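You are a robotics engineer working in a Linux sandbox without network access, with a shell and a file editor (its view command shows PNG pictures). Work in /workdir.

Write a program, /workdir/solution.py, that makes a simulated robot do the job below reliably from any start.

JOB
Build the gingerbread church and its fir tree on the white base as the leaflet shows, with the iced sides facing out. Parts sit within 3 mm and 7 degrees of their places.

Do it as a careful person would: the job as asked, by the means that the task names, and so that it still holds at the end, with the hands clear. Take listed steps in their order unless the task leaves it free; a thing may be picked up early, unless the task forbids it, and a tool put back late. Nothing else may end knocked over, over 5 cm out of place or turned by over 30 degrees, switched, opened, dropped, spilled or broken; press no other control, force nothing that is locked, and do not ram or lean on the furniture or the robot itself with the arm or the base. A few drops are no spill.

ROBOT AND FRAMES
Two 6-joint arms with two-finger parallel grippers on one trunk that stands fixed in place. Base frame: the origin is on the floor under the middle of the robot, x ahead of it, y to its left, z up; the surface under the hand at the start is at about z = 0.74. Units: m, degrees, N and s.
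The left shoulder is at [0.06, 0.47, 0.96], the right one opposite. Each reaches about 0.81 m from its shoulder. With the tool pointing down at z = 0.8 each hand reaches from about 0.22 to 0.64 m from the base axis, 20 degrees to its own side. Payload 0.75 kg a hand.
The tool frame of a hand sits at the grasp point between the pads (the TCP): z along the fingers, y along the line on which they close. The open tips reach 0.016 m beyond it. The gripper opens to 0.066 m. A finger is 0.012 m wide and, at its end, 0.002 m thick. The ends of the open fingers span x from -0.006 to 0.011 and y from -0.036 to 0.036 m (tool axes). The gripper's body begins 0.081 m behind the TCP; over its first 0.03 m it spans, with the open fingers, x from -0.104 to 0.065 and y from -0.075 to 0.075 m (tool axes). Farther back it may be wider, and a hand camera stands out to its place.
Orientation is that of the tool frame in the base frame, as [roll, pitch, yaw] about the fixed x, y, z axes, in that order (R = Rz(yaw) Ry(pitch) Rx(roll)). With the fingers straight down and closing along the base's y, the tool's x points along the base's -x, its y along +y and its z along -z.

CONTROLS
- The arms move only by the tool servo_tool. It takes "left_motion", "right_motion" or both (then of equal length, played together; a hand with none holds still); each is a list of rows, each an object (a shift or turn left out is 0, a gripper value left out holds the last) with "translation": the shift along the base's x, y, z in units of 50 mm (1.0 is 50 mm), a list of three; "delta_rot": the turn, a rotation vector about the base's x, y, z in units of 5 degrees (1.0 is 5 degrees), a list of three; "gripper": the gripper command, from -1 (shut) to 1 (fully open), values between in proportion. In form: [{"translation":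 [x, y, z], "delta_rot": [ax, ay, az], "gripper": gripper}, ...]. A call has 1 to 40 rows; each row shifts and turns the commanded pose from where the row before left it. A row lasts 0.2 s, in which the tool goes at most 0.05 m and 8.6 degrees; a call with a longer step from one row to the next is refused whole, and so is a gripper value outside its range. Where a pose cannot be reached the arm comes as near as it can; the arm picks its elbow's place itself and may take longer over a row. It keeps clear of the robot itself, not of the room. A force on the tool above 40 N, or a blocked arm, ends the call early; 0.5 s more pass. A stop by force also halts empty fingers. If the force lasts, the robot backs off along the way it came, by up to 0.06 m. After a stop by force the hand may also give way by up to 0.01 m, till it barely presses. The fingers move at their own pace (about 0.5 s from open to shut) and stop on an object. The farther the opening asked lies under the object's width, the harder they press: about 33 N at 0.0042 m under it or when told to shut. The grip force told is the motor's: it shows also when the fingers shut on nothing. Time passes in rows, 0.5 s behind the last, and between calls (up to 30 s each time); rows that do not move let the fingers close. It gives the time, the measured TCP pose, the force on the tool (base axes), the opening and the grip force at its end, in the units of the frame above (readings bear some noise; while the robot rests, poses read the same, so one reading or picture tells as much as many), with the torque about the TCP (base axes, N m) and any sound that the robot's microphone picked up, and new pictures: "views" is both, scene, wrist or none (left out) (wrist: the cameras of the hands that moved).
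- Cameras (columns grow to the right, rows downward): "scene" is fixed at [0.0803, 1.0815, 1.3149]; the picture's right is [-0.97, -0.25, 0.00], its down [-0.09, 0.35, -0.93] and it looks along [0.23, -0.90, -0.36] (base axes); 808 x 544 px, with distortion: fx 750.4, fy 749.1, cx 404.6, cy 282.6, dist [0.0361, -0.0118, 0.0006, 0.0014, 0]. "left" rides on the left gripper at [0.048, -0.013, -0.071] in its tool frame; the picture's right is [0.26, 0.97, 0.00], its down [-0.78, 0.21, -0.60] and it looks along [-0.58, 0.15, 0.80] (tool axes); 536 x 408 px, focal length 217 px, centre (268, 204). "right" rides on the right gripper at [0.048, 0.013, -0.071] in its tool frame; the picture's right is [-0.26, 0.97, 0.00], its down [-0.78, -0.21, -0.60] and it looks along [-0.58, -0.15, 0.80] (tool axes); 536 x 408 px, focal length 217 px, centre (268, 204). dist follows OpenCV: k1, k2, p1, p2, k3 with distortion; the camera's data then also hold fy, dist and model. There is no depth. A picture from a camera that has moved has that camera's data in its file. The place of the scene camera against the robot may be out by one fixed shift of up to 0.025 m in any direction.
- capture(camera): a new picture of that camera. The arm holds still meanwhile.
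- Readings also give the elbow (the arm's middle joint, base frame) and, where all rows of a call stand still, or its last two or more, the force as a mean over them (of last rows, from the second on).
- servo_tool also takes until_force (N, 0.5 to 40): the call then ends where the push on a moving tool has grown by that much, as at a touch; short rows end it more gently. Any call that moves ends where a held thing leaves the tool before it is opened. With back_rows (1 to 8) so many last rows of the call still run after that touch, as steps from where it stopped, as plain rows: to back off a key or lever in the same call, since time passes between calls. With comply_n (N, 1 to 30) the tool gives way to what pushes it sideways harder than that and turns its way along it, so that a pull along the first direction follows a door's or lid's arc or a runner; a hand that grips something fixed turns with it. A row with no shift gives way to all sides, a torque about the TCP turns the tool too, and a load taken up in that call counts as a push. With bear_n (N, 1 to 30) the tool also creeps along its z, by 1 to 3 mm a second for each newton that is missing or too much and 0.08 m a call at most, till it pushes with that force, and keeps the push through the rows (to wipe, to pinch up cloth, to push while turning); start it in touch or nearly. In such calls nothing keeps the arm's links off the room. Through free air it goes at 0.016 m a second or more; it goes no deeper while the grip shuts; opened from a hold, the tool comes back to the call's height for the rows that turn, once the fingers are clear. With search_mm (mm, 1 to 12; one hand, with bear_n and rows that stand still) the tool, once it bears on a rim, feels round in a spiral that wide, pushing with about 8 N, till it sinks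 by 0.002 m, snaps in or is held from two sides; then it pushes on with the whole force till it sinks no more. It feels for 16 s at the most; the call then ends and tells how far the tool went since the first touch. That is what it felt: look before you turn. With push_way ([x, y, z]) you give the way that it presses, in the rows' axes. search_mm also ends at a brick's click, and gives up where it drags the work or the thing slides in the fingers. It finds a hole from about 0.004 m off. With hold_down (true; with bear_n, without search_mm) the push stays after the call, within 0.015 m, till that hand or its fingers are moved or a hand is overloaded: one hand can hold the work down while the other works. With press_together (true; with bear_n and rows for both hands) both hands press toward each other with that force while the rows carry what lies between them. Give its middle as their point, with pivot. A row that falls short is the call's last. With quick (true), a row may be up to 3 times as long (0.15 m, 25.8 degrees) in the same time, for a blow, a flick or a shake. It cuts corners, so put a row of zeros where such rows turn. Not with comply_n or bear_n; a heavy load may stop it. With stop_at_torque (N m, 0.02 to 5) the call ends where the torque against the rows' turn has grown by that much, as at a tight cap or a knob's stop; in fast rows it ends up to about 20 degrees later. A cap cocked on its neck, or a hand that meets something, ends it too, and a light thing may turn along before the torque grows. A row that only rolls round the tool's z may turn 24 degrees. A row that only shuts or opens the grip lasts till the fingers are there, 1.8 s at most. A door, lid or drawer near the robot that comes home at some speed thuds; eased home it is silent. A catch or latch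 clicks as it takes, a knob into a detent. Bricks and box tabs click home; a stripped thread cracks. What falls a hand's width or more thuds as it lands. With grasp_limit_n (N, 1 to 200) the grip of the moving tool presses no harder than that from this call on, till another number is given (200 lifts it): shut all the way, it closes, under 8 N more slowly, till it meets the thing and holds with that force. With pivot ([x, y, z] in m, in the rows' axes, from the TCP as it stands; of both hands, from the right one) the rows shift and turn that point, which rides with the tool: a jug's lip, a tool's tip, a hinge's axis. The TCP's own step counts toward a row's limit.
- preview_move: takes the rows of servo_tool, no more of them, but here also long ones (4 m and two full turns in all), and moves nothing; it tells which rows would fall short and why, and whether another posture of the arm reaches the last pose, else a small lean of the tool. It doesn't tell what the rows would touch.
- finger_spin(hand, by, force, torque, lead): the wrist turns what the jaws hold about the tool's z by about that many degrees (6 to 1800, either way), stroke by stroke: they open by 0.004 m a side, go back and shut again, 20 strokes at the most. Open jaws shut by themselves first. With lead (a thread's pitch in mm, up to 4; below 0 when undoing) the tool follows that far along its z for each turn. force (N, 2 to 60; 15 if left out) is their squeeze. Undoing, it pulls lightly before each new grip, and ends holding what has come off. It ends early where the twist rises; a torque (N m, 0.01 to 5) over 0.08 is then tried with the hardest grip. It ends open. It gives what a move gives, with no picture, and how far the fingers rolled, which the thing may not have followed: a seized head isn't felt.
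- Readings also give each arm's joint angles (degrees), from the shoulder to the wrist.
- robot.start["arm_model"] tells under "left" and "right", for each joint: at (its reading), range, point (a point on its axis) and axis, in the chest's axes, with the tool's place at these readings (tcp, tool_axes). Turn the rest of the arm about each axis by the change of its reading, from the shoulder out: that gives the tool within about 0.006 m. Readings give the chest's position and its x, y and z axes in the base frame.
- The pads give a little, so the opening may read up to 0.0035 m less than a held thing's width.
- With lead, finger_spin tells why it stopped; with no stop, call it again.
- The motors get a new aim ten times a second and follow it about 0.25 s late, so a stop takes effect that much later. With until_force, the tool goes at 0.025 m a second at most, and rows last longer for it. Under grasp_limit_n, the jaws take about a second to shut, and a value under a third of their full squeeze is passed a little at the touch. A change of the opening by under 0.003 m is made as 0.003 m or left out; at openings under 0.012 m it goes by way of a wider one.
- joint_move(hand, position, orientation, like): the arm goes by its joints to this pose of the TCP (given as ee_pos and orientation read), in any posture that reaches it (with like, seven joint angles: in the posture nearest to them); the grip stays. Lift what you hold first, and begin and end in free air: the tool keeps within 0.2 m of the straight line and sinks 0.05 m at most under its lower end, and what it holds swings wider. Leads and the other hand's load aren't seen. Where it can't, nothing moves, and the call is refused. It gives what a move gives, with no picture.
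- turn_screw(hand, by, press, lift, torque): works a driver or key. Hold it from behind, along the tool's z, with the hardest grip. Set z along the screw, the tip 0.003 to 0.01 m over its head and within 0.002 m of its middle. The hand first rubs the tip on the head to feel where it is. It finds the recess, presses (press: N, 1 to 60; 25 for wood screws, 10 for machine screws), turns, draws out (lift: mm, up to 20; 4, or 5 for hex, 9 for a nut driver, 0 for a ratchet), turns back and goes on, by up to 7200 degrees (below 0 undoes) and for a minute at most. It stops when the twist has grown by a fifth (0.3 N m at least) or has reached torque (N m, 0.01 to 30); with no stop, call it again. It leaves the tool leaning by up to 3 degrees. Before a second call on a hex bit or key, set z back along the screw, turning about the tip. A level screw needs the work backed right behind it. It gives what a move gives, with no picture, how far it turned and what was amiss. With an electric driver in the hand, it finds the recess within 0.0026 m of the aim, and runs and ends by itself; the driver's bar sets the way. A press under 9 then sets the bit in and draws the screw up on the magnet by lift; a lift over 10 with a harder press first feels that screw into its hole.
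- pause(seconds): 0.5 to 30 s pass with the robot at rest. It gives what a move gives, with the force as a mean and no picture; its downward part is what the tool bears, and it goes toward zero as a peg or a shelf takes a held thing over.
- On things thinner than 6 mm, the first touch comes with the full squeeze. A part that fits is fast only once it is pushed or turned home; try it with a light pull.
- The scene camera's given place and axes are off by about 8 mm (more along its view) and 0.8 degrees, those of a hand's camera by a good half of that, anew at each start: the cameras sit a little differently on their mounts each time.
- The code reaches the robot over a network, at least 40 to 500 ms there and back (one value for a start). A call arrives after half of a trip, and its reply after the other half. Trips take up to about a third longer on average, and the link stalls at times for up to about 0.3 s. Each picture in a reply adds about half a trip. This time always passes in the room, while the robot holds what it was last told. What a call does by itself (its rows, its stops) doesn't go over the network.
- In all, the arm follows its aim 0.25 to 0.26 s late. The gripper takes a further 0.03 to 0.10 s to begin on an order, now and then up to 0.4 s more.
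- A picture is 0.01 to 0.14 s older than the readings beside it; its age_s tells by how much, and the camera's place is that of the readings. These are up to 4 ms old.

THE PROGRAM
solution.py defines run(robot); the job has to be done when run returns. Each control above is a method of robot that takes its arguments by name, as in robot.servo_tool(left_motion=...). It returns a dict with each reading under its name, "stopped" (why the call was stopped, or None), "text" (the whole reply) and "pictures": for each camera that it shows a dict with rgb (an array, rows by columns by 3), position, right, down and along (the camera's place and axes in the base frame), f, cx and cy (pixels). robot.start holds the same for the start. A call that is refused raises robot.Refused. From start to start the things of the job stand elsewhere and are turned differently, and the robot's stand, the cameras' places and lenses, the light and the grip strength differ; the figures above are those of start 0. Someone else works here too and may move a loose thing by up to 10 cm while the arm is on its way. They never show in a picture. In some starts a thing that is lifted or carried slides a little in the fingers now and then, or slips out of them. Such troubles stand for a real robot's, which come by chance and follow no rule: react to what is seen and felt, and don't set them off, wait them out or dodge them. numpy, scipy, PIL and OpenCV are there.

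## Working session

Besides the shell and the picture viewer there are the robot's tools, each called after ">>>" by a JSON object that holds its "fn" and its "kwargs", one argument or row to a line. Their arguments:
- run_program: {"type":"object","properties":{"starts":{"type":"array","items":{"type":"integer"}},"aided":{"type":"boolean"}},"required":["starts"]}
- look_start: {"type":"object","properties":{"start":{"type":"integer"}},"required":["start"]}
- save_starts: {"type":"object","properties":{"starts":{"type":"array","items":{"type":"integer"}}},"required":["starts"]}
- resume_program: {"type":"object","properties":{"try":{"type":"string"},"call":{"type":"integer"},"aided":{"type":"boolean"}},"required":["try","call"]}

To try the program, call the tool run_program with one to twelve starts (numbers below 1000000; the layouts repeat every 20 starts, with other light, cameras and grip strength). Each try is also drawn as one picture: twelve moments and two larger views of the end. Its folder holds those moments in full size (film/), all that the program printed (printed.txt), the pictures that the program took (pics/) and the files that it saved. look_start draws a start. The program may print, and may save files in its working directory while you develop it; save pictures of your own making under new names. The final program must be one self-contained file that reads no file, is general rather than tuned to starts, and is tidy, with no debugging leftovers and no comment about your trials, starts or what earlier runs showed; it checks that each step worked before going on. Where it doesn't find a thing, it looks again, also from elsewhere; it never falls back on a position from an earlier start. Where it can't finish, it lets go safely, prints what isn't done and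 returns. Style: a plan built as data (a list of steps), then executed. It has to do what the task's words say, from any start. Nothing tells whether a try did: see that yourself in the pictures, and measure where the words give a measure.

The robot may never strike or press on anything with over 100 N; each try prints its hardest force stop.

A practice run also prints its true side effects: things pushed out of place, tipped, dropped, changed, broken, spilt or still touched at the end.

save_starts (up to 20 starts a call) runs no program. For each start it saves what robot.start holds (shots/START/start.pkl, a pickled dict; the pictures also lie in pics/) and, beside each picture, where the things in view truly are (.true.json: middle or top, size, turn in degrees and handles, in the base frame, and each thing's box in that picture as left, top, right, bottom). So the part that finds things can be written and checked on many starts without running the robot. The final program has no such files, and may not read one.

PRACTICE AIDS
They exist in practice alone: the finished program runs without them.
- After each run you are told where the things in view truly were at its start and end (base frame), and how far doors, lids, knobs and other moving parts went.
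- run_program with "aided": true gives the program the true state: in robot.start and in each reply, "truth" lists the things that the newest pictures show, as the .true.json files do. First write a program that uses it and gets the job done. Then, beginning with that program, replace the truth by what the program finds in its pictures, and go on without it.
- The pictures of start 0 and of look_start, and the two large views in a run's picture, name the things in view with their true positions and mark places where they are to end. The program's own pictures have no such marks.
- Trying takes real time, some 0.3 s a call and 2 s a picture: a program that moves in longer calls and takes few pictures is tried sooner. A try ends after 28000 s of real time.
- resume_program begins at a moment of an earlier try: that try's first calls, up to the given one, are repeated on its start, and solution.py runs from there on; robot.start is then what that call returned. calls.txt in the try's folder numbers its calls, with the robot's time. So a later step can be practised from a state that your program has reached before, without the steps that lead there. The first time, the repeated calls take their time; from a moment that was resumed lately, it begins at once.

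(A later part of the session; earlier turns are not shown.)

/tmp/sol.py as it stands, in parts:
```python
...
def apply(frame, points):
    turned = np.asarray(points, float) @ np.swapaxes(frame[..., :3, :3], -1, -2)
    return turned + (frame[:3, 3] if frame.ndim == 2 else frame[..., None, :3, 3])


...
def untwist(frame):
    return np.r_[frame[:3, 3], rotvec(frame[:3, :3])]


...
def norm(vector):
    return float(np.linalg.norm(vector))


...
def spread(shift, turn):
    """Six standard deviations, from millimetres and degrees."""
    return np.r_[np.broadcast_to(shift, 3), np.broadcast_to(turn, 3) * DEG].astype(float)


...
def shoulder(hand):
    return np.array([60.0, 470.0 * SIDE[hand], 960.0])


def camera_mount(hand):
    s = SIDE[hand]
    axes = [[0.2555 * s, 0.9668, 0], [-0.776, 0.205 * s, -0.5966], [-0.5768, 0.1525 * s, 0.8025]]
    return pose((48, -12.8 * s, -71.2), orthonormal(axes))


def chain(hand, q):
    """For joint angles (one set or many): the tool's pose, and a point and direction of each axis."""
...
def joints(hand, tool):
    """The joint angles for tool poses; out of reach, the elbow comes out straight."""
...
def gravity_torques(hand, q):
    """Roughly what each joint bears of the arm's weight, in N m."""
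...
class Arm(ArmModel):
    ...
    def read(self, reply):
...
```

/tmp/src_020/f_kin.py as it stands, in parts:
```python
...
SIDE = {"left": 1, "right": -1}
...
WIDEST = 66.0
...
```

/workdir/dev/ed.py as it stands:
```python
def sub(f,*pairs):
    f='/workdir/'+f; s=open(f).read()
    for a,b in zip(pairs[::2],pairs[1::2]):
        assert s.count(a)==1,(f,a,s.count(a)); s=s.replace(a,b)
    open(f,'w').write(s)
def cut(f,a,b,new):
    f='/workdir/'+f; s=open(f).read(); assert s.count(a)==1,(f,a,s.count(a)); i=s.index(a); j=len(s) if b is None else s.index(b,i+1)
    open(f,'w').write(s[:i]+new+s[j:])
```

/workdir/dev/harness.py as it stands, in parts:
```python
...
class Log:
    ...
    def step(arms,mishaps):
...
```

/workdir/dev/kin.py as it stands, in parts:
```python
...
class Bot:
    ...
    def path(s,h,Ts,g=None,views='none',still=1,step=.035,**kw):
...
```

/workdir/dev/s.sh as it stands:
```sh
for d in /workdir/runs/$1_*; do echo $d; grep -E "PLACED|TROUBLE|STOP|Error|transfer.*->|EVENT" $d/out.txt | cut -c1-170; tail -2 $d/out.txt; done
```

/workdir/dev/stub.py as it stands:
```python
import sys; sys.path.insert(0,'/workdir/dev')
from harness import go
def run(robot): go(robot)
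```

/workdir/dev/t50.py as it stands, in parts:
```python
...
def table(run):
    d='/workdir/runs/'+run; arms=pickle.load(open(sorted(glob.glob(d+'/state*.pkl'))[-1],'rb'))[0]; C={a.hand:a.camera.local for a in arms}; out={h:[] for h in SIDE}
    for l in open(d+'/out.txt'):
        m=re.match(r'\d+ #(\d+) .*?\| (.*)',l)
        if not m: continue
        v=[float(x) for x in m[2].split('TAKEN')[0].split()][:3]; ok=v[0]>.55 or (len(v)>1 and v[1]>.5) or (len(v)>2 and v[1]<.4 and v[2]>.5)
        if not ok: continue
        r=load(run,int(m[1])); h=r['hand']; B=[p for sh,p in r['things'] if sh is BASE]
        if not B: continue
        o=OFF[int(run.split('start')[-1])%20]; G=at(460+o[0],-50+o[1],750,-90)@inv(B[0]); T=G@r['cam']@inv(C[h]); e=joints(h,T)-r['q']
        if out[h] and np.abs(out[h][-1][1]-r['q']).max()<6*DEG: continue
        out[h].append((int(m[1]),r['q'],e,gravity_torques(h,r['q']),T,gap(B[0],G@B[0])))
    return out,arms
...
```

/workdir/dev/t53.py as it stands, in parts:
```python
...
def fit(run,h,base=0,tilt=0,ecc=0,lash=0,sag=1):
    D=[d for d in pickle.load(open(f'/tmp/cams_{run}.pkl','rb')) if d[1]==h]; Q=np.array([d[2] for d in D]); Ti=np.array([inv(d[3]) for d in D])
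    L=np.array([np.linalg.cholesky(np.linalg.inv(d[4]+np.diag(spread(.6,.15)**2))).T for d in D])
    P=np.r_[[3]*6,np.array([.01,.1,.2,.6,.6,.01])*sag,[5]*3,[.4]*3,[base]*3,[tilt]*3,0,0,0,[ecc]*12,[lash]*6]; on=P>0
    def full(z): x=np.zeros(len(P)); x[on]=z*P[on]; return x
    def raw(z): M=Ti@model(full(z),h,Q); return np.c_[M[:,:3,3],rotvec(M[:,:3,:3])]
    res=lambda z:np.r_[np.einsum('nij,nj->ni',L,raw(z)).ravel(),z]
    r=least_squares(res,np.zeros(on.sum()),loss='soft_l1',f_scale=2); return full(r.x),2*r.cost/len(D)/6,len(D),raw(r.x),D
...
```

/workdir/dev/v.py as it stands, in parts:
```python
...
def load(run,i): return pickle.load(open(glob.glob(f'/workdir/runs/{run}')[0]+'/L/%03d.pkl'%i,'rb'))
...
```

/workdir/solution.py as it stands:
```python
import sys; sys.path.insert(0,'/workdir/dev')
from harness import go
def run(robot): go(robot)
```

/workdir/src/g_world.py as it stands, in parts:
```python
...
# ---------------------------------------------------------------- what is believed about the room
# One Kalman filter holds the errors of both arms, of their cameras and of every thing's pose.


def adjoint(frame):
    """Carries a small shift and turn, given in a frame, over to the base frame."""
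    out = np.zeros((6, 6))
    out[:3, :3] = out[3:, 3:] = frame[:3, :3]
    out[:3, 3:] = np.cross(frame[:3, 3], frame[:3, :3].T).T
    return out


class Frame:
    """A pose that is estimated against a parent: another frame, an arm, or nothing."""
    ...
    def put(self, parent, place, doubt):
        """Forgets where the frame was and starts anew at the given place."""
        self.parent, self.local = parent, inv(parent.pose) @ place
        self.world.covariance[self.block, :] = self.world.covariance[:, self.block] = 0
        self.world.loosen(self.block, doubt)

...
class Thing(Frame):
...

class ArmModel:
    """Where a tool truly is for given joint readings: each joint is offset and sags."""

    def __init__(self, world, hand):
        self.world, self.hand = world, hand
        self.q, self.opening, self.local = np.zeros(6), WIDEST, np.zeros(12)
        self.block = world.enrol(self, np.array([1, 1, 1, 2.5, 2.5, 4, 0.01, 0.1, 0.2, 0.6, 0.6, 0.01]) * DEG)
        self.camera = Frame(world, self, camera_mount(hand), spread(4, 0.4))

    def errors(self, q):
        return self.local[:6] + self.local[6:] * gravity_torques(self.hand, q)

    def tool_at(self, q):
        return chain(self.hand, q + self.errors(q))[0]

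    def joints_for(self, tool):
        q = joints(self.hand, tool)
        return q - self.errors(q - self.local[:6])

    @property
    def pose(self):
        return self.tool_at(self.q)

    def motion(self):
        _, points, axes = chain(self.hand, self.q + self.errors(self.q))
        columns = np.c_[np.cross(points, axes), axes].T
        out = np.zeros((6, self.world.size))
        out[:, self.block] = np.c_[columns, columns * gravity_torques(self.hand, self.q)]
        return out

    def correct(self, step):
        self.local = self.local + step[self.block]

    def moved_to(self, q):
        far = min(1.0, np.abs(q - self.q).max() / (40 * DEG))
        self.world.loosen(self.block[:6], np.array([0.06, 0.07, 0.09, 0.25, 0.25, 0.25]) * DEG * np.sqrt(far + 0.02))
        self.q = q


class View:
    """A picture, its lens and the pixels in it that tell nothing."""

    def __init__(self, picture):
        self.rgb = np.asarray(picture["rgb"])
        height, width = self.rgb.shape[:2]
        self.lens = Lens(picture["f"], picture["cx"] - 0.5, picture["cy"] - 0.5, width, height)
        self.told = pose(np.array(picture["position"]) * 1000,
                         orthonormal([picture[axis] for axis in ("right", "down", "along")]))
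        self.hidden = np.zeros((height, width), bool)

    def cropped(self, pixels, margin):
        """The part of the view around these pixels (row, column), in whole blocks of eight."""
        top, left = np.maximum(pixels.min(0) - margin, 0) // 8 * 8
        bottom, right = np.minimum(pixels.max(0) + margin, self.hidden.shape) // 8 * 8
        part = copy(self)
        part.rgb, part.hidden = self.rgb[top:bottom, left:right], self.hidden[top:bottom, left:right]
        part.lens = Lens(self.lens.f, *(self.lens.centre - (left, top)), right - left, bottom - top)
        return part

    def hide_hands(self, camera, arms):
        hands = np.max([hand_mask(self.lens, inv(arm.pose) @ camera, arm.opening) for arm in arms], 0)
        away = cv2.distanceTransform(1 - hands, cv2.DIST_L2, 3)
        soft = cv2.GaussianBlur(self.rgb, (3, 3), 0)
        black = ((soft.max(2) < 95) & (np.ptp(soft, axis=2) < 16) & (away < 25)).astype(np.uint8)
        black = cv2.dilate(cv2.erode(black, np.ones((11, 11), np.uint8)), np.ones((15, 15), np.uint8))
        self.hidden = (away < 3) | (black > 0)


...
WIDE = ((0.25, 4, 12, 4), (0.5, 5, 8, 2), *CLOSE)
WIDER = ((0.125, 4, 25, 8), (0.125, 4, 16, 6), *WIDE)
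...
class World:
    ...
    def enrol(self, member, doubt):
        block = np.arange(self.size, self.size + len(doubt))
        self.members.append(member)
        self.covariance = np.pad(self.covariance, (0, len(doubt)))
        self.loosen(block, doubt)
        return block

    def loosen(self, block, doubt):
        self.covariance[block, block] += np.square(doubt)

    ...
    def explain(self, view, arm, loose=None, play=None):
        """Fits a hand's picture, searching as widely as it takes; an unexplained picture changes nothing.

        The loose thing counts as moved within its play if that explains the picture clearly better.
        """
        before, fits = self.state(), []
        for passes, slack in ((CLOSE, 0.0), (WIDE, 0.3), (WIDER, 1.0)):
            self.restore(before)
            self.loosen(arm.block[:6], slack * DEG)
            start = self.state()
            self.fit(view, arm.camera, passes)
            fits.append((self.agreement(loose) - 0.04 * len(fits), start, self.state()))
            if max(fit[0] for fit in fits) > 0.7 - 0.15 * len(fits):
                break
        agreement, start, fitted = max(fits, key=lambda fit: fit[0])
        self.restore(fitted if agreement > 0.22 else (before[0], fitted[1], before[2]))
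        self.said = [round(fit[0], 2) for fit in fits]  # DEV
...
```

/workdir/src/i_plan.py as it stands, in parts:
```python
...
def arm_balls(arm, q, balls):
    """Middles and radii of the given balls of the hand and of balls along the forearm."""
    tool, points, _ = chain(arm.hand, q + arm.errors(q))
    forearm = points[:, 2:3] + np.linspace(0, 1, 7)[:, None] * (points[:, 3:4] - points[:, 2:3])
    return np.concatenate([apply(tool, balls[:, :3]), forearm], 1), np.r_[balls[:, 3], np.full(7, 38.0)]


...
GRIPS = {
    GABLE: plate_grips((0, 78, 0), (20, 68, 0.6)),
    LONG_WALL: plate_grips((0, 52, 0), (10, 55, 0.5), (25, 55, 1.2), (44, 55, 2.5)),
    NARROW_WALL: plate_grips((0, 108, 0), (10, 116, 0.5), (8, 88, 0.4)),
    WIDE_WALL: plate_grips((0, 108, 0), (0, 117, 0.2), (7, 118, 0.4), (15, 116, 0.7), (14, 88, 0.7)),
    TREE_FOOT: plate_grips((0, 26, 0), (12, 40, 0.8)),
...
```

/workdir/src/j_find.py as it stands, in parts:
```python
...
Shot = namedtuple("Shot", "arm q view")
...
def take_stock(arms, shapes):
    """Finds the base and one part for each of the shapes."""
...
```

```bash
cd /workdir/dev && cat > t54.py <<'EOF'
from t53 import *
np.set_printoptions(precision=2)
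for run in sys.argv[1:]:
    for h in SIDE:
        R=[fit(run,h,base=8,tilt=1,**k) for k in (dict(sag=0),dict(),dict(sag=0,ecc=.3),dict(sag=0,lash=.3))]
        x,_,n,e,D=R[0]; good=np.array([np.sqrt(np.diag(d[4])[:3].max())<.5 for d in D])
        print(run[4:],h[0],' '.join('%.3f'%r[1] for r in R),np.round(x[:6],1),np.round(x[18:21],1),x[21:23],R[1][0][7:11],R[3][0][42:44],good.sum(),np.sqrt((e[good]**2).mean(0))/spread(1,1))
EOF
python t54.py 021_start33 019_start22 018_start1 020_start40 021_start23 019_start32 018_start12
```

```text
start33 l 0.325 0.322 0.263 0.319 [-1.  -0.5 -0.3  3.1 -2.4  1.4] [-9.8 -1.3 -0.5] [0.19 0.49] [ 0.01 -0.04  0.03  0.07] [ 0.   -0.04] 11 [0.43 0.44 0.36 0.03 0.1  0.08]
start33 r 0.351 0.324 0.304 0.342 [-1.6 -0.4 -0.7  5.9  1.3 -1.8] [ 1.  -4.9 -1.8] [0.19 0.51] [-0.01  0.09  0.36  0.23] [0.05 0.01] 14 [0.65 0.46 0.34 0.08 0.07 0.08]
start22 l 0.110 0.109 0.106 0.109 [ 0.2  0.1  0.3 -0.6  0.4  0.4] [2.7 0.3 1.4] [-0.05 -0.23] [-0.    0.02  0.04  0.01] [0.01 0.  ] 20 [0.2  0.34 0.19 0.07 0.04 0.04]
start22 r 0.175 0.166 0.163 0.174 [ 0.8 -0.6 -0.3 -2.8  1.5  0.3] [ 3.4  2.2 -0.8] [-0.24  0.71] [-0.02  0.02 -0.05 -0.02] [-0.01  0.  ] 18 [0.34 0.41 0.25 0.09 0.08 0.05]
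start1 l 0.132 0.128 0.122 0.130 [ 0.2  0.2 -0.  -0.8  0.3 -1.1] [1.2 0.4 0.6] [-0.06 -0.25] [ 0.    0.03  0.06 -0.05] [ 0.02 -0.  ] 20 [0.24 0.26 0.2  0.05 0.05 0.04]
start1 r 0.180 0.173 0.173 0.177 [-1.  -0.1 -0.1  3.4 -0.8  0.6] [-3.6 -3.1 -0.2] [0.25 0.03] [-0.01 -0.02  0.04 -0.13] [-0.01 -0.02] 19 [0.3  0.51 0.24 0.12 0.07 0.08]
start40 l 0.461 0.443 0.424 0.459 [ 0.   0.4 -0.2 -0.2  0.7 -2.2] [1.1 0.3 0.8] [ 0.07 -0.27] [-0.02  0.04 -0.06 -0.2 ] [-0.   -0.02] 22 [0.46 0.59 0.42 0.13 0.09 0.09]
start40 r 0.612 0.603 0.567 0.610 [-0.5  0.1 -0.4  2.1  0.6 -2.5] [-0.2 -1.9 -0.4] [0.18 0.1 ] [-0.   -0.04  0.09  0.21] [0.02 0.01] 20 [0.76 0.75 0.58 0.11 0.11 0.1 ]
start23 l 0.156 0.154 0.143 0.156 [-1.2 -0.5 -0.3  4.6 -1.3 -0.2] [-5.5 -4.4  0.3] [0.28 0.48] [ 0.01 -0.02  0.04  0.04] [ 0.01 -0.  ] 21 [0.24 0.41 0.22 0.08 0.05 0.05]
start23 r 0.151 0.148 0.143 0.148 [-0.6  1.1 -0.3  2.2  1.7  2.2] [ 3.9 -1.9 -1.1] [ 0.2 -1. ] [ 0.   -0.   -0.05 -0.1 ] [-0.01 -0.02] 28 [0.22 0.25 0.24 0.07 0.07 0.07]
start32 l 0.134 0.126 0.123 0.132 [-0.4  0.   0.1  1.2  1.6 -2.2] [ 5.7 -1.2  1.2] [ 0.13 -0.09] [-0.01  0.02  0.11  0.07] [0.02 0.01] 25 [0.24 0.19 0.28 0.05 0.06 0.03]
start32 r 0.119 0.118 0.118 0.119 [-0.6 -0.1 -0.1  2.1 -0.8  0.7] [-3.1 -1.3  0.1] [0.06 0.14] [-0.    0.   -0.04 -0.06] [ 0.   -0.01] 13 [0.15 0.29 0.25 0.06 0.05 0.04]
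start12 l 0.154 0.150 0.140 0.153 [-0.3 -0.   0.1  1.2  1.6 -1.6] [ 5.5 -0.8  0.4] [ 0.12 -0.11] [-0.    0.09  0.07  0.02] [0.02 0.01] 17 [0.24 0.3  0.13 0.05 0.03 0.03]
start12 r 0.100 0.100 0.095 0.100 [-0.6 -0.2 -0.   2.  -0.8  1. ] [-2.7 -1.  -0.5] [0.01 0.12] [ 0.    0.02  0.02 -0.03] [0.01 0.  ] 15 [0.2  0.23 0.17 0.05 0.04 0.04]
```

```bash
cd /workdir/dev && cat > t55.py <<'EOF'
from harness import *
def moves(run):
    f=open(f'/workdir/runs/{run}/moves.pkl','rb'); out=[]
    while True:
        try: out.append(pickle.load(f))
        except Exception: return out
if __name__=='__main__':
    for n,h,k,pace,touch,w,q,aim,lead,_,F,t in moves(sys.argv[1]):
        if int(sys.argv[2])<=n<=int(sys.argv[3]) and k: print(n,h[0],k,pace,int(touch),(w-q)[:5]/DEG,(aim-q-SAG*gravity_torques(h,q))[:5]/DEG,lead[:5]/DEG,F)
EOF
python t55.py 021_start33 45 92; python t55.py 021_start33 22 34
```

```text
45 r 3 1.0 0 [ 0.01  0.29 -0.49  0.    0.29] [ 0.15  1.11 -0.79 -0.03  0.24] [ 0.14  0.82 -0.3  -0.03 -0.05] [-9.9 -6.7 -0.3]
46 l 1 1.0 0 [-0.04  0.11 -0.07 -0.49 -0.24] [-0.18  0.93 -0.37 -0.51 -0.29] [-0.14  0.82 -0.3  -0.03 -0.05] [-5.8  7.   3.2]
47 r 3 0.35 0 [-0.02 -0.08  0.07  0.27 -0.28] [-0.03  0.74  0.37  0.24 -0.33] [-0.01  0.82  0.3  -0.03 -0.05] [ 0.5 -0.6  3. ]
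49 r 1 0.08 0 [-0.01 -0.09  0.29  0.16 -0.42] [-0.15  0.73  0.59  0.19 -0.47] [-0.14  0.82  0.3   0.03 -0.05] [ 0.1 -0.1  2.2]
50 r 1 0.08 0 [-0.08 -0.12 -0.19 -0.04  0.32] [-0.22 -0.94  0.11 -0.01  0.27] [-0.14 -0.82  0.3   0.03 -0.05] [12.2  7.  -3.3]
51 r 1 0.08 0 [-0.04 -0.09 -0.13 -0.04  0.23] [-0.18 -0.91 -0.43 -0.07  0.28] [-0.14 -0.82 -0.3  -0.03  0.05] [ 1.6  1.1 -6. ]
52 r 1 0.08 0 [-0.07 -0.05  0.01  0.01  0.13] [-0.21 -0.87 -0.29 -0.02  0.18] [-0.14 -0.82 -0.3  -0.03  0.05] [ 3.3  0.6 -5.3]
53 r 1 0.06 1 [ 0.06  0.4  -0.06 -0.23  0.11] [-0.08  1.22  0.24 -0.2   0.06] [-0.14  0.82  0.3   0.02 -0.05] [-6.8 -4.5  4.5]
54 r 1 0.06 1 [ 0.07  0.48  0.06 -0.23 -0.1 ] [-0.07  1.3   0.36 -0.22 -0.15] [-0.14  0.82  0.3   0.01 -0.05] [-6.3 -4.7  6.4]
55 r 1 0.08 0 [ 0.03  0.02  0.26 -0.18 -0.07] [-0.11 -0.8  -0.04 -0.15 -0.02] [-0.14 -0.82 -0.3   0.03  0.05] [ 3.4  2.2 -4.2]
56 r 1 0.08 0 [-0.03  0.1  -0.22 -0.01  0.29] [ 0.11 -0.39  0.08 -0.04  0.25] [ 0.14 -0.49  0.3  -0.03 -0.05] [11.1  7.1 -0.3]
57 r 1 0.08 0 [-0.02  0.1  -0.14 -0.04  0.01] [-0.16  0.92 -0.44 -0.07  0.06] [-0.14  0.82 -0.3  -0.03  0.05] [-8.1 -5.1  1.6]
58 r 1 0.08 0 [-0.01  0.08 -0.11 -0.04 -0.01] [-0.15  0.9  -0.41 -0.07  0.04] [-0.14  0.82 -0.3  -0.03  0.05] [-7.  -4.6  1.3]
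59 r 1 0.06 1 [-0.05  0.44  0.18  0.01 -0.2 ] [-0.19  1.26  0.49 -0.02 -0.25] [-0.14  0.82  0.3  -0.03 -0.05] [1.  0.5 7.2]
61 r 1 0.08 0 [ 0.01 -0.34  0.3   0.02 -0.03] [ 0.15 -1.15  0.6  -0.01 -0.09] [ 0.14 -0.82  0.3  -0.03 -0.05] [10.2  6.2 -4.4]
62 r 1 0.08 0 [-0.01 -0.31  0.33  0.06 -0.23] [ 0.13 -1.13  0.63  0.09 -0.28] [ 0.14 -0.82  0.3   0.03 -0.05] [10.2  5.8 -4.8]
63 r 1 0.08 0 [ 0.04 -0.04  0.15 -0.22 -0.19] [-0.09 -0.86  0.45 -0.19 -0.24] [-0.13 -0.82  0.3   0.03 -0.05] [12.   8.  -3.2]
64 r 1 0.08 0 [-0.03  0.15 -0.11  0.18 -0.11] [ 0.11 -0.67  0.19  0.15 -0.16] [ 0.14 -0.82  0.3  -0.03 -0.05] [12.5  7.5 -3.3]
65 r 1 0.06 1 [-0.01  0.66 -0.25  0.06  0.05] [-0.15  1.47  0.05  0.09 -0.  ] [-0.14  0.82  0.3   0.03 -0.05] [-0.9  0.3  6.8]
66 r 1 0.08 0 [-0.05  0.16  0.26  0.06 -0.11] [-0.18 -0.65 -0.04  0.09 -0.05] [-0.13 -0.82 -0.3   0.03  0.05] [-0.7 -0.7 -5. ]
67 r 1 0.06 1 [ 0.02  0.46  0.12 -0.04 -0.07] [-0.12  1.28  0.42 -0.01 -0.11] [-0.14  0.82  0.3   0.03 -0.05] [0.2 0.  7.4]
68 r 1 0.08 0 [-0.    0.01 -0.06  0.02  0.31] [ 0.14 -0.81 -0.36  0.05  0.37] [ 0.14 -0.82 -0.3   0.03  0.05] [ 0.2  0.  -6.5]
69 r 1 0.08 0 [-0.01  0.02  0.02  0.01  0.22] [ 0.07 -0.69 -0.28  0.04  0.27] [ 0.08 -0.71 -0.3   0.03  0.05] [10.5  5.8 -2.9]
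70 r 1 0.08 0 [-0.02  0.08 -0.26 -0.09  0.26] [-0.07 -0.3  -0.15 -0.06  0.31] [-0.05 -0.38  0.11  0.03  0.05] [ 6.4  4.4 -3.4]
71 r 1 0.08 0 [ 0.01  0.07 -0.21 -0.2   0.04] [-0.13  0.88 -0.51 -0.23  0.09] [-0.14  0.82 -0.3  -0.03  0.05] [-5.5 -3.1  0.8]
72 r 1 0.06 1 [ 0.02  0.48 -0.06 -0.11 -0.23] [ 0.06  1.3   0.24 -0.14 -0.28] [ 0.04  0.82  0.3  -0.03 -0.05] [1.1 0.6 6. ]
73 r 1 0.06 1 [ 0.02  0.58  0.   -0.05 -0.32] [ 0.06  1.4   0.31 -0.08 -0.36] [ 0.04  0.82  0.3  -0.03 -0.05] [ 0.1 -0.7  8.3]
76 r 1 0.08 0 [-0.11  0.03  0.   -0.27 -0.31] [ 0.03 -0.79  0.3  -0.3  -0.36] [ 0.14 -0.82  0.3  -0.03 -0.05] [10.7  8.1 -3.4]
77 r 1 0.08 0 [-0.13  0.13 -0.3  -0.17  0.18] [-0.27 -0.12  0.   -0.2   0.13] [-0.14 -0.25  0.3  -0.03 -0.05] [ 0.7  0.8 -2.8]
78 r 1 0.08 0 [-0.11  0.09 -0.22 -0.09  0.11] [-0.25  0.91 -0.52 -0.12  0.16] [-0.14  0.82 -0.3  -0.03  0.05] [-4.5 -1.8  1.4]
79 r 1 0.08 0 [-0.14  0.07 -0.19  0.01  0.12] [-0.28  0.89 -0.49 -0.02  0.17] [-0.14  0.82 -0.3  -0.03  0.05] [-5.7 -1.6  1.6]
80 r 1 0.06 1 [-0.1   0.45  0.18  0.07 -0.22] [-0.24  1.27  0.48  0.05 -0.26] [-0.14  0.82  0.3  -0.02 -0.05] [-0.3  0.6  7.3]
81 r 1 0.08 0 [ 0.02 -0.07  0.3  -0.05 -0.08] [-0.12 -0.89  0.   -0.02 -0.03] [-0.14 -0.82 -0.3   0.03  0.05] [ 1.   1.3 -5.1]
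82 r 1 0.08 0 [-0.04  0.03  0.13  0.14 -0.12] [ 0.1  -0.79  0.43  0.11 -0.17] [ 0.14 -0.82  0.3  -0.03 -0.05] [ 5.8  3.9 -3.6]
83 r 1 0.08 0 [-0.06  0.12 -0.24  0.17  0.42] [-0.2  -0.06  0.06  0.2   0.37] [-0.14 -0.19  0.3   0.03 -0.05] [10.5  7.2 -0.6]
84 r 1 0.08 0 [-0.03  0.13 -0.18 -0.02  0.09] [-0.17  0.95 -0.48  0.01  0.14] [-0.14  0.82 -0.3   0.03  0.05] [-7.8 -3.7  0.4]
85 r 1 0.06 1 [-0.04  0.55 -0.05 -0.02 -0.11] [-0.18  1.37  0.25 -0.05 -0.16] [-0.14  0.82  0.3  -0.03 -0.05] [0.1 0.6 7.4]
86 r 1 0.08 0 [-0.02  0.    0.17 -0.03 -0.13] [ 0.12 -0.82 -0.13 -0.   -0.08] [ 0.14 -0.82 -0.3   0.03  0.05] [ 4.   2.8 -4.6]
87 r 1 0.08 0 [-0.01  0.07  0.06  0.03 -0.01] [-0.15 -0.69  0.36  0.   -0.06] [-0.14 -0.75  0.3  -0.03 -0.05] [ 6.4  4.9 -5.1]
88 r 1 0.08 0 [-0.01  0.1   0.01  0.03  0.02] [-0.15  0.73  0.31  0.06 -0.03] [-0.14  0.63  0.3   0.03 -0.05] [3.1 3.6 3.9]
89 r 1 0.08 0 [-0.02  0.07 -0.15  0.04  0.21] [-0.16  0.89  0.15  0.07  0.26] [-0.14  0.82  0.3   0.03  0.05] [-0.9  0.2  2.4]
90 r 1 0.06 1 [-0.11  0.31  0.29  0.22 -0.49] [-0.25  1.13  0.59  0.25 -0.54] [-0.14  0.82  0.3   0.03 -0.05] [-1.8 -0.3  7.6]
22 r 3 0.35 0 [ 0.01 -0.03 -0.12  0.32 -0.16] [-0.01  0.79  0.17  0.29 -0.21] [-0.01  0.82  0.3  -0.03 -0.05] [1.8 1.7 3. ]
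25 r 1 0.08 0 [ 0.01 -0.12  0.24  0.   -0.05] [ 0.15  0.7  -0.05  0.03  0.  ] [ 0.14  0.82 -0.3   0.03  0.05] [-9.  -9.8 -0.2]
26 r 1 0.08 0 [-0.02 -0.12  0.19  0.   -0.12] [ 0.12 -0.94  0.49  0.03 -0.18] [ 0.14 -0.82  0.3   0.03 -0.05] [ 9.7  9.1 -3.8]
27 r 1 0.08 0 [-0.02 -0.06  0.08 -0.03 -0.01] [-0.16 -0.88  0.38  0.   -0.06] [-0.14 -0.82  0.3   0.03 -0.05] [ 6.7  8.1 -3.9]
28 r 1 0.08 0 [-0.02 -0.05  0.09 -0.03 -0.03] [-0.16 -0.87  0.39 -0.06 -0.08] [-0.14 -0.82  0.3  -0.03 -0.05] [ 6.3  8.4 -3.7]
29 r 1 0.06 1 [ 0.02  0.42 -0.2   0.17  0.06] [-0.12  1.23  0.1   0.14  0.01] [-0.14  0.82  0.3  -0.03 -0.05] [-3.1 -4.1  3.2]
30 r 1 0.06 1 [ 0.06  0.59 -0.23  0.15  0.1 ] [-0.08  1.4   0.07  0.12  0.05] [-0.14  0.82  0.3  -0.03 -0.05] [-1.8 -1.5  5.3]
31 r 1 0.06 1 [ 0.12  0.36 -0.2   0.1   0.06] [-0.02  1.17  0.1   0.07  0.02] [-0.14  0.82  0.3  -0.03 -0.05] [-0.6 -0.5  4.1]
32 r 1 0.06 1 [ 0.14  0.23  0.19 -0.08 -0.38] [-0.    1.05  0.49 -0.11 -0.43] [-0.14  0.82  0.3  -0.03 -0.05] [0.5 1.3 4.3]
34 r 1 1.0 1 [ 0.01 -0.03  0.09 -0.14 -0.07] [-0.13 -0.85 -0.21 -0.17 -0.02] [-0.14 -0.82 -0.3  -0.03  0.05] [ 1.9  2.6 -5.3]
```

```bash
cd /workdir && cp -r src /tmp/src_021 && grep -n "errors(\|\.block\[" src/*.py && cat > /tmp/e3.py <<'EOF'
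import sys; sys.path.insert(0,'/workdir/dev')
from ed import *
cut('src/g_world.py','class ArmModel:','class View:','''class ArmModel:
    """Where a tool truly is for given joint readings: the arm's mount is a little out, and so is each joint."""

    def __init__(self, world, hand):
        self.world, self.hand = world, hand
        self.q, self.opening, self.local = np.zeros(6), WIDEST, np.zeros(6)
        self.block = world.enrol(self, np.array([1.2, 0.7, 0.6, 3.5, 2, 3.5]) * DEG)
        self.mount = Frame(world, None, pose(shoulder(hand)), spread((5, 4, 1.5), (0.3, 0.6, 0.1)))
        self.camera = Frame(world, self, camera_mount(hand), spread(4, 0.4))

    @property
    def displacement(self):
        return self.mount.pose @ pose(-shoulder(self.hand))

    def linkage(self, q):
        """The true pose of the tool, and a true point and direction of each axis."""
        (tool, points, axes), off = chain(self.hand, q + self.local), self.displacement
        return off @ tool, apply(off, points), axes @ off[:3, :3].T

    def tool_at(self, q):
        return self.linkage(q)[0]

    def joints_for(self, tool):
        return joints(self.hand, inv(self.displacement) @ tool) - self.local

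    @property
    def pose(self):
        return self.tool_at(self.q)

    def motion(self):
        _, points, axes = self.linkage(self.q)
        out = self.mount.motion()
        out[:, self.block] = np.c_[np.cross(points, axes), axes].T
        return out

    def correct(self, step):
        self.local = self.local + step[self.block]

    def unsettle(self, by):
        """Allows for all of the arm's errors to have changed, by about so many millimetres at the tool."""
        self.world.loosen(self.block, by * np.array([0.1, 0.1, 0.12, 0.25, 0.25, 0.25]) * DEG)
        self.mount.unsettle(by * spread(0.7, 0.05))

    def moved_to(self, q):
        self.unsettle(DRIFT * np.sqrt(0.02 + min(1.0, np.abs(q - self.q).max() / (40 * DEG))))
        self.q = q


''')
sub('src/g_world.py','''def adjoint(frame):''','''DRIFT = 0.25  # millimetres by which a long move makes the tool's place less sure


def adjoint(frame):''','''of every thing's pose.


DRIFT''','''of every thing's pose.

DRIFT''',
'(WIDE, 0.3), (WIDER, 1.0)','(WIDE, 1.5), (WIDER, 5.0)','self.loosen(arm.block[:6], slack * DEG)','arm.unsettle(slack)')
sub('src/i_plan.py','chain(arm.hand, q + arm.errors(q))','arm.linkage(q)')
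EOF
python /tmp/e3.py; cd dev; cat > t56.py <<'EOF'
"""t56.py [-old] [DRIFT=..] RUN..: replay looks through the filter"""
import sys
if '-old' in sys.argv:
    sys.path.insert(0,'/tmp/src_021'); import l_main
from v import *
import j_find,g_world
for a in sys.argv:
    if '=' in a: setattr(g_world,a.split('=')[0],float(a.split('=')[1]))
np.set_printoptions(precision=1)
class RA(ArmModel):
    def look(s): s.take(); s.study()
    def take(s):
        r=s.todo.pop(0); s.moved_to(r['q']); s.view,s.opening=r['view'],r['opening']
    def study(s): s.world.explain(s.view,s)
def replay(run,most=45):
    d='/workdir/runs/'+run; n=len([l for l in open(d+'/out.txt').read().split('STEP')[0].split('\n') if '#' in l]); R=[load(run,i) for i in range(n)]
    w=World(); A={h:RA(w,h) for h in SIDE}
    for h,a in A.items():
        a.todo=list({r['n']:r for r in R[::-1] if r['hand']==h}.values())[::-1]; a.todo=[r for k,r in enumerate(a.todo) if k==0 or np.abs(r['q']-a.todo[k-1]['q']).max()>DEG]
        a.q,a.view,a.opening=(a.todo[0][k] for k in ('q','view','opening'))
    def glance(a,*x):
        if not a.todo: return []
        a.look(); return [Shot(a,a.q,a.view)]
    j_find.glance=glance; take_stock(list(A.values()),[s.shape for s in PLAN])
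    o=OFF[int(run.split('start')[-1])%20]; Bt=at(460+o[0],-50+o[1],750,-90); B=w.things[1]
    def errs():
        E=[min([gap(Bt@inv(B.pose)@t.pose,at(x+o[0],y+o[1],750,-90))[:3] for t in fixed if t.shape is sh.stand] or [np.ones(3)*99],key=norm) for sh,x,y in LAY if sh.stand]
        return 'map rms %s max %s gauge %s %.2f'%(np.sqrt(np.mean(np.square(E),0)),np.abs(E).max(0),gap(B.pose,Bt)[:3],gap(B.pose,Bt)[5]/DEG)
    fixed=list(w.things); print(run,len(w.missing),errs()); spare=[Thing(w,BASE,None,np.eye(4),spread(1,1)) for _ in range(16)]; I=[]
    for i in range(n,len(glob.glob(d+'/L/*'))):
        r=load(run,i); a=A[r['hand']]
        if np.abs(r['q']-a.q).max()<15*DEG: continue
        if len(I)>=most: break
        a.moved_to(r['q']); Bl=[p for sh,p in r['things'] if sh is BASE][0]; w.things=[t for t in fixed if t.shape not in GRIPS]; sp=iter(spare)
        for sh,p in r['things']:
            if sh not in GRIPS: continue
            q=B.pose@inv(Bl)@p; c=[t for t in fixed if t.shape is sh and norm(gap(t.pose,q)[:3])<10]
            if c: w.things.append(c[0]); continue
            t=next(sp); t.shape,t.mesh=sh,sh.mesh; w.things.append(t)
            if norm(apply(inv(r['cam'])@p,sh.middle))<130 and r['opening']<20: t.put(a.camera,a.camera.pose@inv(r['cam'])@p,spread(3,2))
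            else: t.put(B,q,spread(1,1) if q[2,3]-B.pose[2,3]<9 else spread(5,3))
        before=inv(B.pose)@a.pose; w.explain(r['view'],a); e=gap(inv(B.pose)@a.pose,before); I.append((norm(e[:3]),norm(e[3:])/DEG,len(w.said),max(w.said)))
        if len(w.said)>1: print('   ',i,w.said,e[:3])
    I=np.array(I); print('  ',errs(),'innov mm/deg median %.2f %.2f, p90 %.2f %.2f, max %.2f %.2f agree %.3f'%(*np.median(I,0)[:2],*np.percentile(I,90,0)[:2],*I.max(0)[:2],I[:,3].mean()))
    for a in A.values(): print('    ',a.local/DEG,hasattr(a,'mount') and gap(a.mount.pose,pose(shoulder(a.hand)))/spread(1,1),untwist(inv(camera_mount(a.hand))@a.camera.local)/spread(1,1))
for run in sys.argv[1:]:
    if '_start' in run: replay(run)
EOF
(python t56.py -old 021_start33 021_start23 > /tmp/o1 2>&1 & python t56.py 021_start33 021_start23 > /tmp/o2 2>&1; wait); cat /tmp/o1 /tmp/o2
```

```text
src/g_world.py:83:    def errors(self, q):
src/g_world.py:87:        return chain(self.hand, q + self.errors(q))[0]
src/g_world.py:91:        return q - self.errors(q - self.local[:6])
src/g_world.py:98:        _, points, axes = chain(self.hand, self.q + self.errors(self.q))
src/g_world.py:109:        self.world.loosen(self.block[:6], np.array([0.06, 0.07, 0.09, 0.25, 0.25, 0.25]) * DEG * np.sqrt(far + 0.02))
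src/g_world.py:338:            self.loosen(arm.block[:6], slack * DEG)
src/i_plan.py:31:    tool, points, _ = chain(arm.hand, q + arm.errors(q))
021_start33 0 map rms [1.2 1.3 0.5] max [1.7 2.5 0.7] gauge [16.9  5.6 -4.2] -0.23
    12 [0.01, 0.1, 0.57] [-0.1 14.7  2.9]
    15 [0.14, 0.31, 0.6] [17.  -0.1 -1.8]
    20 [0.02, 0.28, 0.49] [-13.    8.5  -0.3]
    23 [0.24, 0.77] [ 4.5 -5.7 -0. ]
    37 [0.26, 0.48] [-2.4 -5.8 -1.1]
    46 [0.5, 0.54] [-5.2 -5.8 -1.6]
    47 [0.01, 0.72] [10.4  4.7  5.9]
    50 [0.48, 0.52] [-0.3  4.7 -3.6]
    69 [0.01, 0.04, 0.05] [0. 0. 0.]
    71 [0.26, 0.26, 0.22] [0. 0. 0.]
    199 [0.02, -0.03, -0.07] [0. 0. 0.]
    213 [0.29, 0.45] [ 8.1 -3.4 -9.8]
   map rms [0.7 1.1 0.3] max [1.7 2.2 0.6] gauge [14.7  3.4  0.5] -0.08 innov mm/deg median 3.31 0.77, p90 14.26 2.25, max 17.12 2.49 agree 0.584
     [-0.8 -0.  -0.8  3.2 -2.8  1.3  0.  -0.   0.1  0.5 -0.2 -0. ] False [ 3.9  3.6 -2.3  0.1 -0.1  0.2]
     [-3.5  1.   3.6  3.4  2.  -2.4  0.   0.  -2.1 -4.4 -2.6  0. ] False [-1.2 -3.4  8.2 -1.  -0.6 -0. ]
021_start23 0 map rms [0.3 0.5 0.2] max [0.6 0.8 0.5] gauge [-2.4 -0.7 -1.9] -0.46
    87 [0.5, 0.46] [-0.4  0.4  1.8]
    94 [0.42, 0.38] [ 0.1 -0.6  0.7]
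   map rms [0.1 0.4 0.3] max [0.2 0.7 0.5] gauge [-2.2 -1.  -2.9] -0.50 innov mm/deg median 1.30 0.35, p90 3.64 0.98, max 6.21 1.35 agree 0.813
     [-2.1 -0.   0.4  4.8 -1.1 -0.6  0.   0.  -0.3  0.8  0.9  0. ] False [ 4.9 -0.5 -5.7 -0.3 -0.3 -0.1]
     [-1.1  0.5 -0.5  1.9  1.8  2.7  0.   0.   0.1 -0.3 -0.1  0. ] False [-0.3 -0.1  9.8 -0.1 -0.1 -0.4]
021_start33 0 map rms [0.2 0.1 0.1] max [0.3 0.2 0.2] gauge [20.5  7.4  1.4] 0.40
    71 [0.32, 0.28, 0.25] [-0.5 -0.3  0.5]
    199 [0.04, -0.03, -0.06] [0. 0. 0.]
    213 [0.53, 0.47] [ 0.3  0.1 -0.3]
   map rms [0.2 0.5 0.2] max [0.4 0.8 0.2] gauge [20.3  7.1  0.7] 0.40 innov mm/deg median 0.48 0.11, p90 1.33 0.21, max 2.72 0.61 agree 0.715
     [-0.6 -0.1 -0.6  3.1 -2.4  1.4] [ 4.9  2.8  1.2  0.1  0.4 -0. ] [ 3.3  3.3 -2.9 -0.3 -0.1 -0. ]
     [-1.3 -0.3 -0.7  5.8  1.3 -1.7] [24.3 -1.4 -0.9  0.2  0.5 -0. ] [-0.8 -1.9  2.3 -0.   0.  -0.1]
021_start23 0 map rms [0.2 0.2 0.2] max [0.3 0.3 0.3] gauge [-1.9  2.5  0.3] -0.18
    87 [0.49, 0.46] [-0.2  0.3 -0.1]
    94 [0.42, 0.38] [0.2 0.  0.1]
   map rms [0.1 0.2 0.3] max [0.2 0.3 0.4] gauge [-1.7  2.6  0.1] -0.14 innov mm/deg median 0.40 0.08, p90 0.65 0.14, max 0.94 0.18 agree 0.819
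     [-1.4 -0.4 -0.3  4.6 -1.3 -0.2] [-6.4 -1.   0.3  0.2  0.4  0. ] [ 5.  -0.6 -6.6 -0.1 -0.1  0. ]
     [-0.9  1.1 -0.3  2.2  1.7  2.3] [ 1.4  1.5 -0.9  0.2 -1.   0. ] [-0.3  1.3  9.   0.  -0.2 -0.3]
```

```bash
cd /workdir && ls && wc -l src/* && cat dev/stub.py && cat solution.py | head -30 && cat dev/s.sh
```

```text
dev
pics
runs
shots
solution.py
src
start0
      0 src/__pycache__
     98 src/a_geom.py
    124 src/c_render.py
    133 src/d_match.py
    194 src/e_shapes.py
    121 src/f_kin.py
    372 src/g_world.py
    148 src/h_arm.py
    392 src/i_plan.py
    265 src/j_find.py
    311 src/k_skills.py
     74 src/l_main.py
   2232 totalwc: src/__pycache__: Is a directory
```

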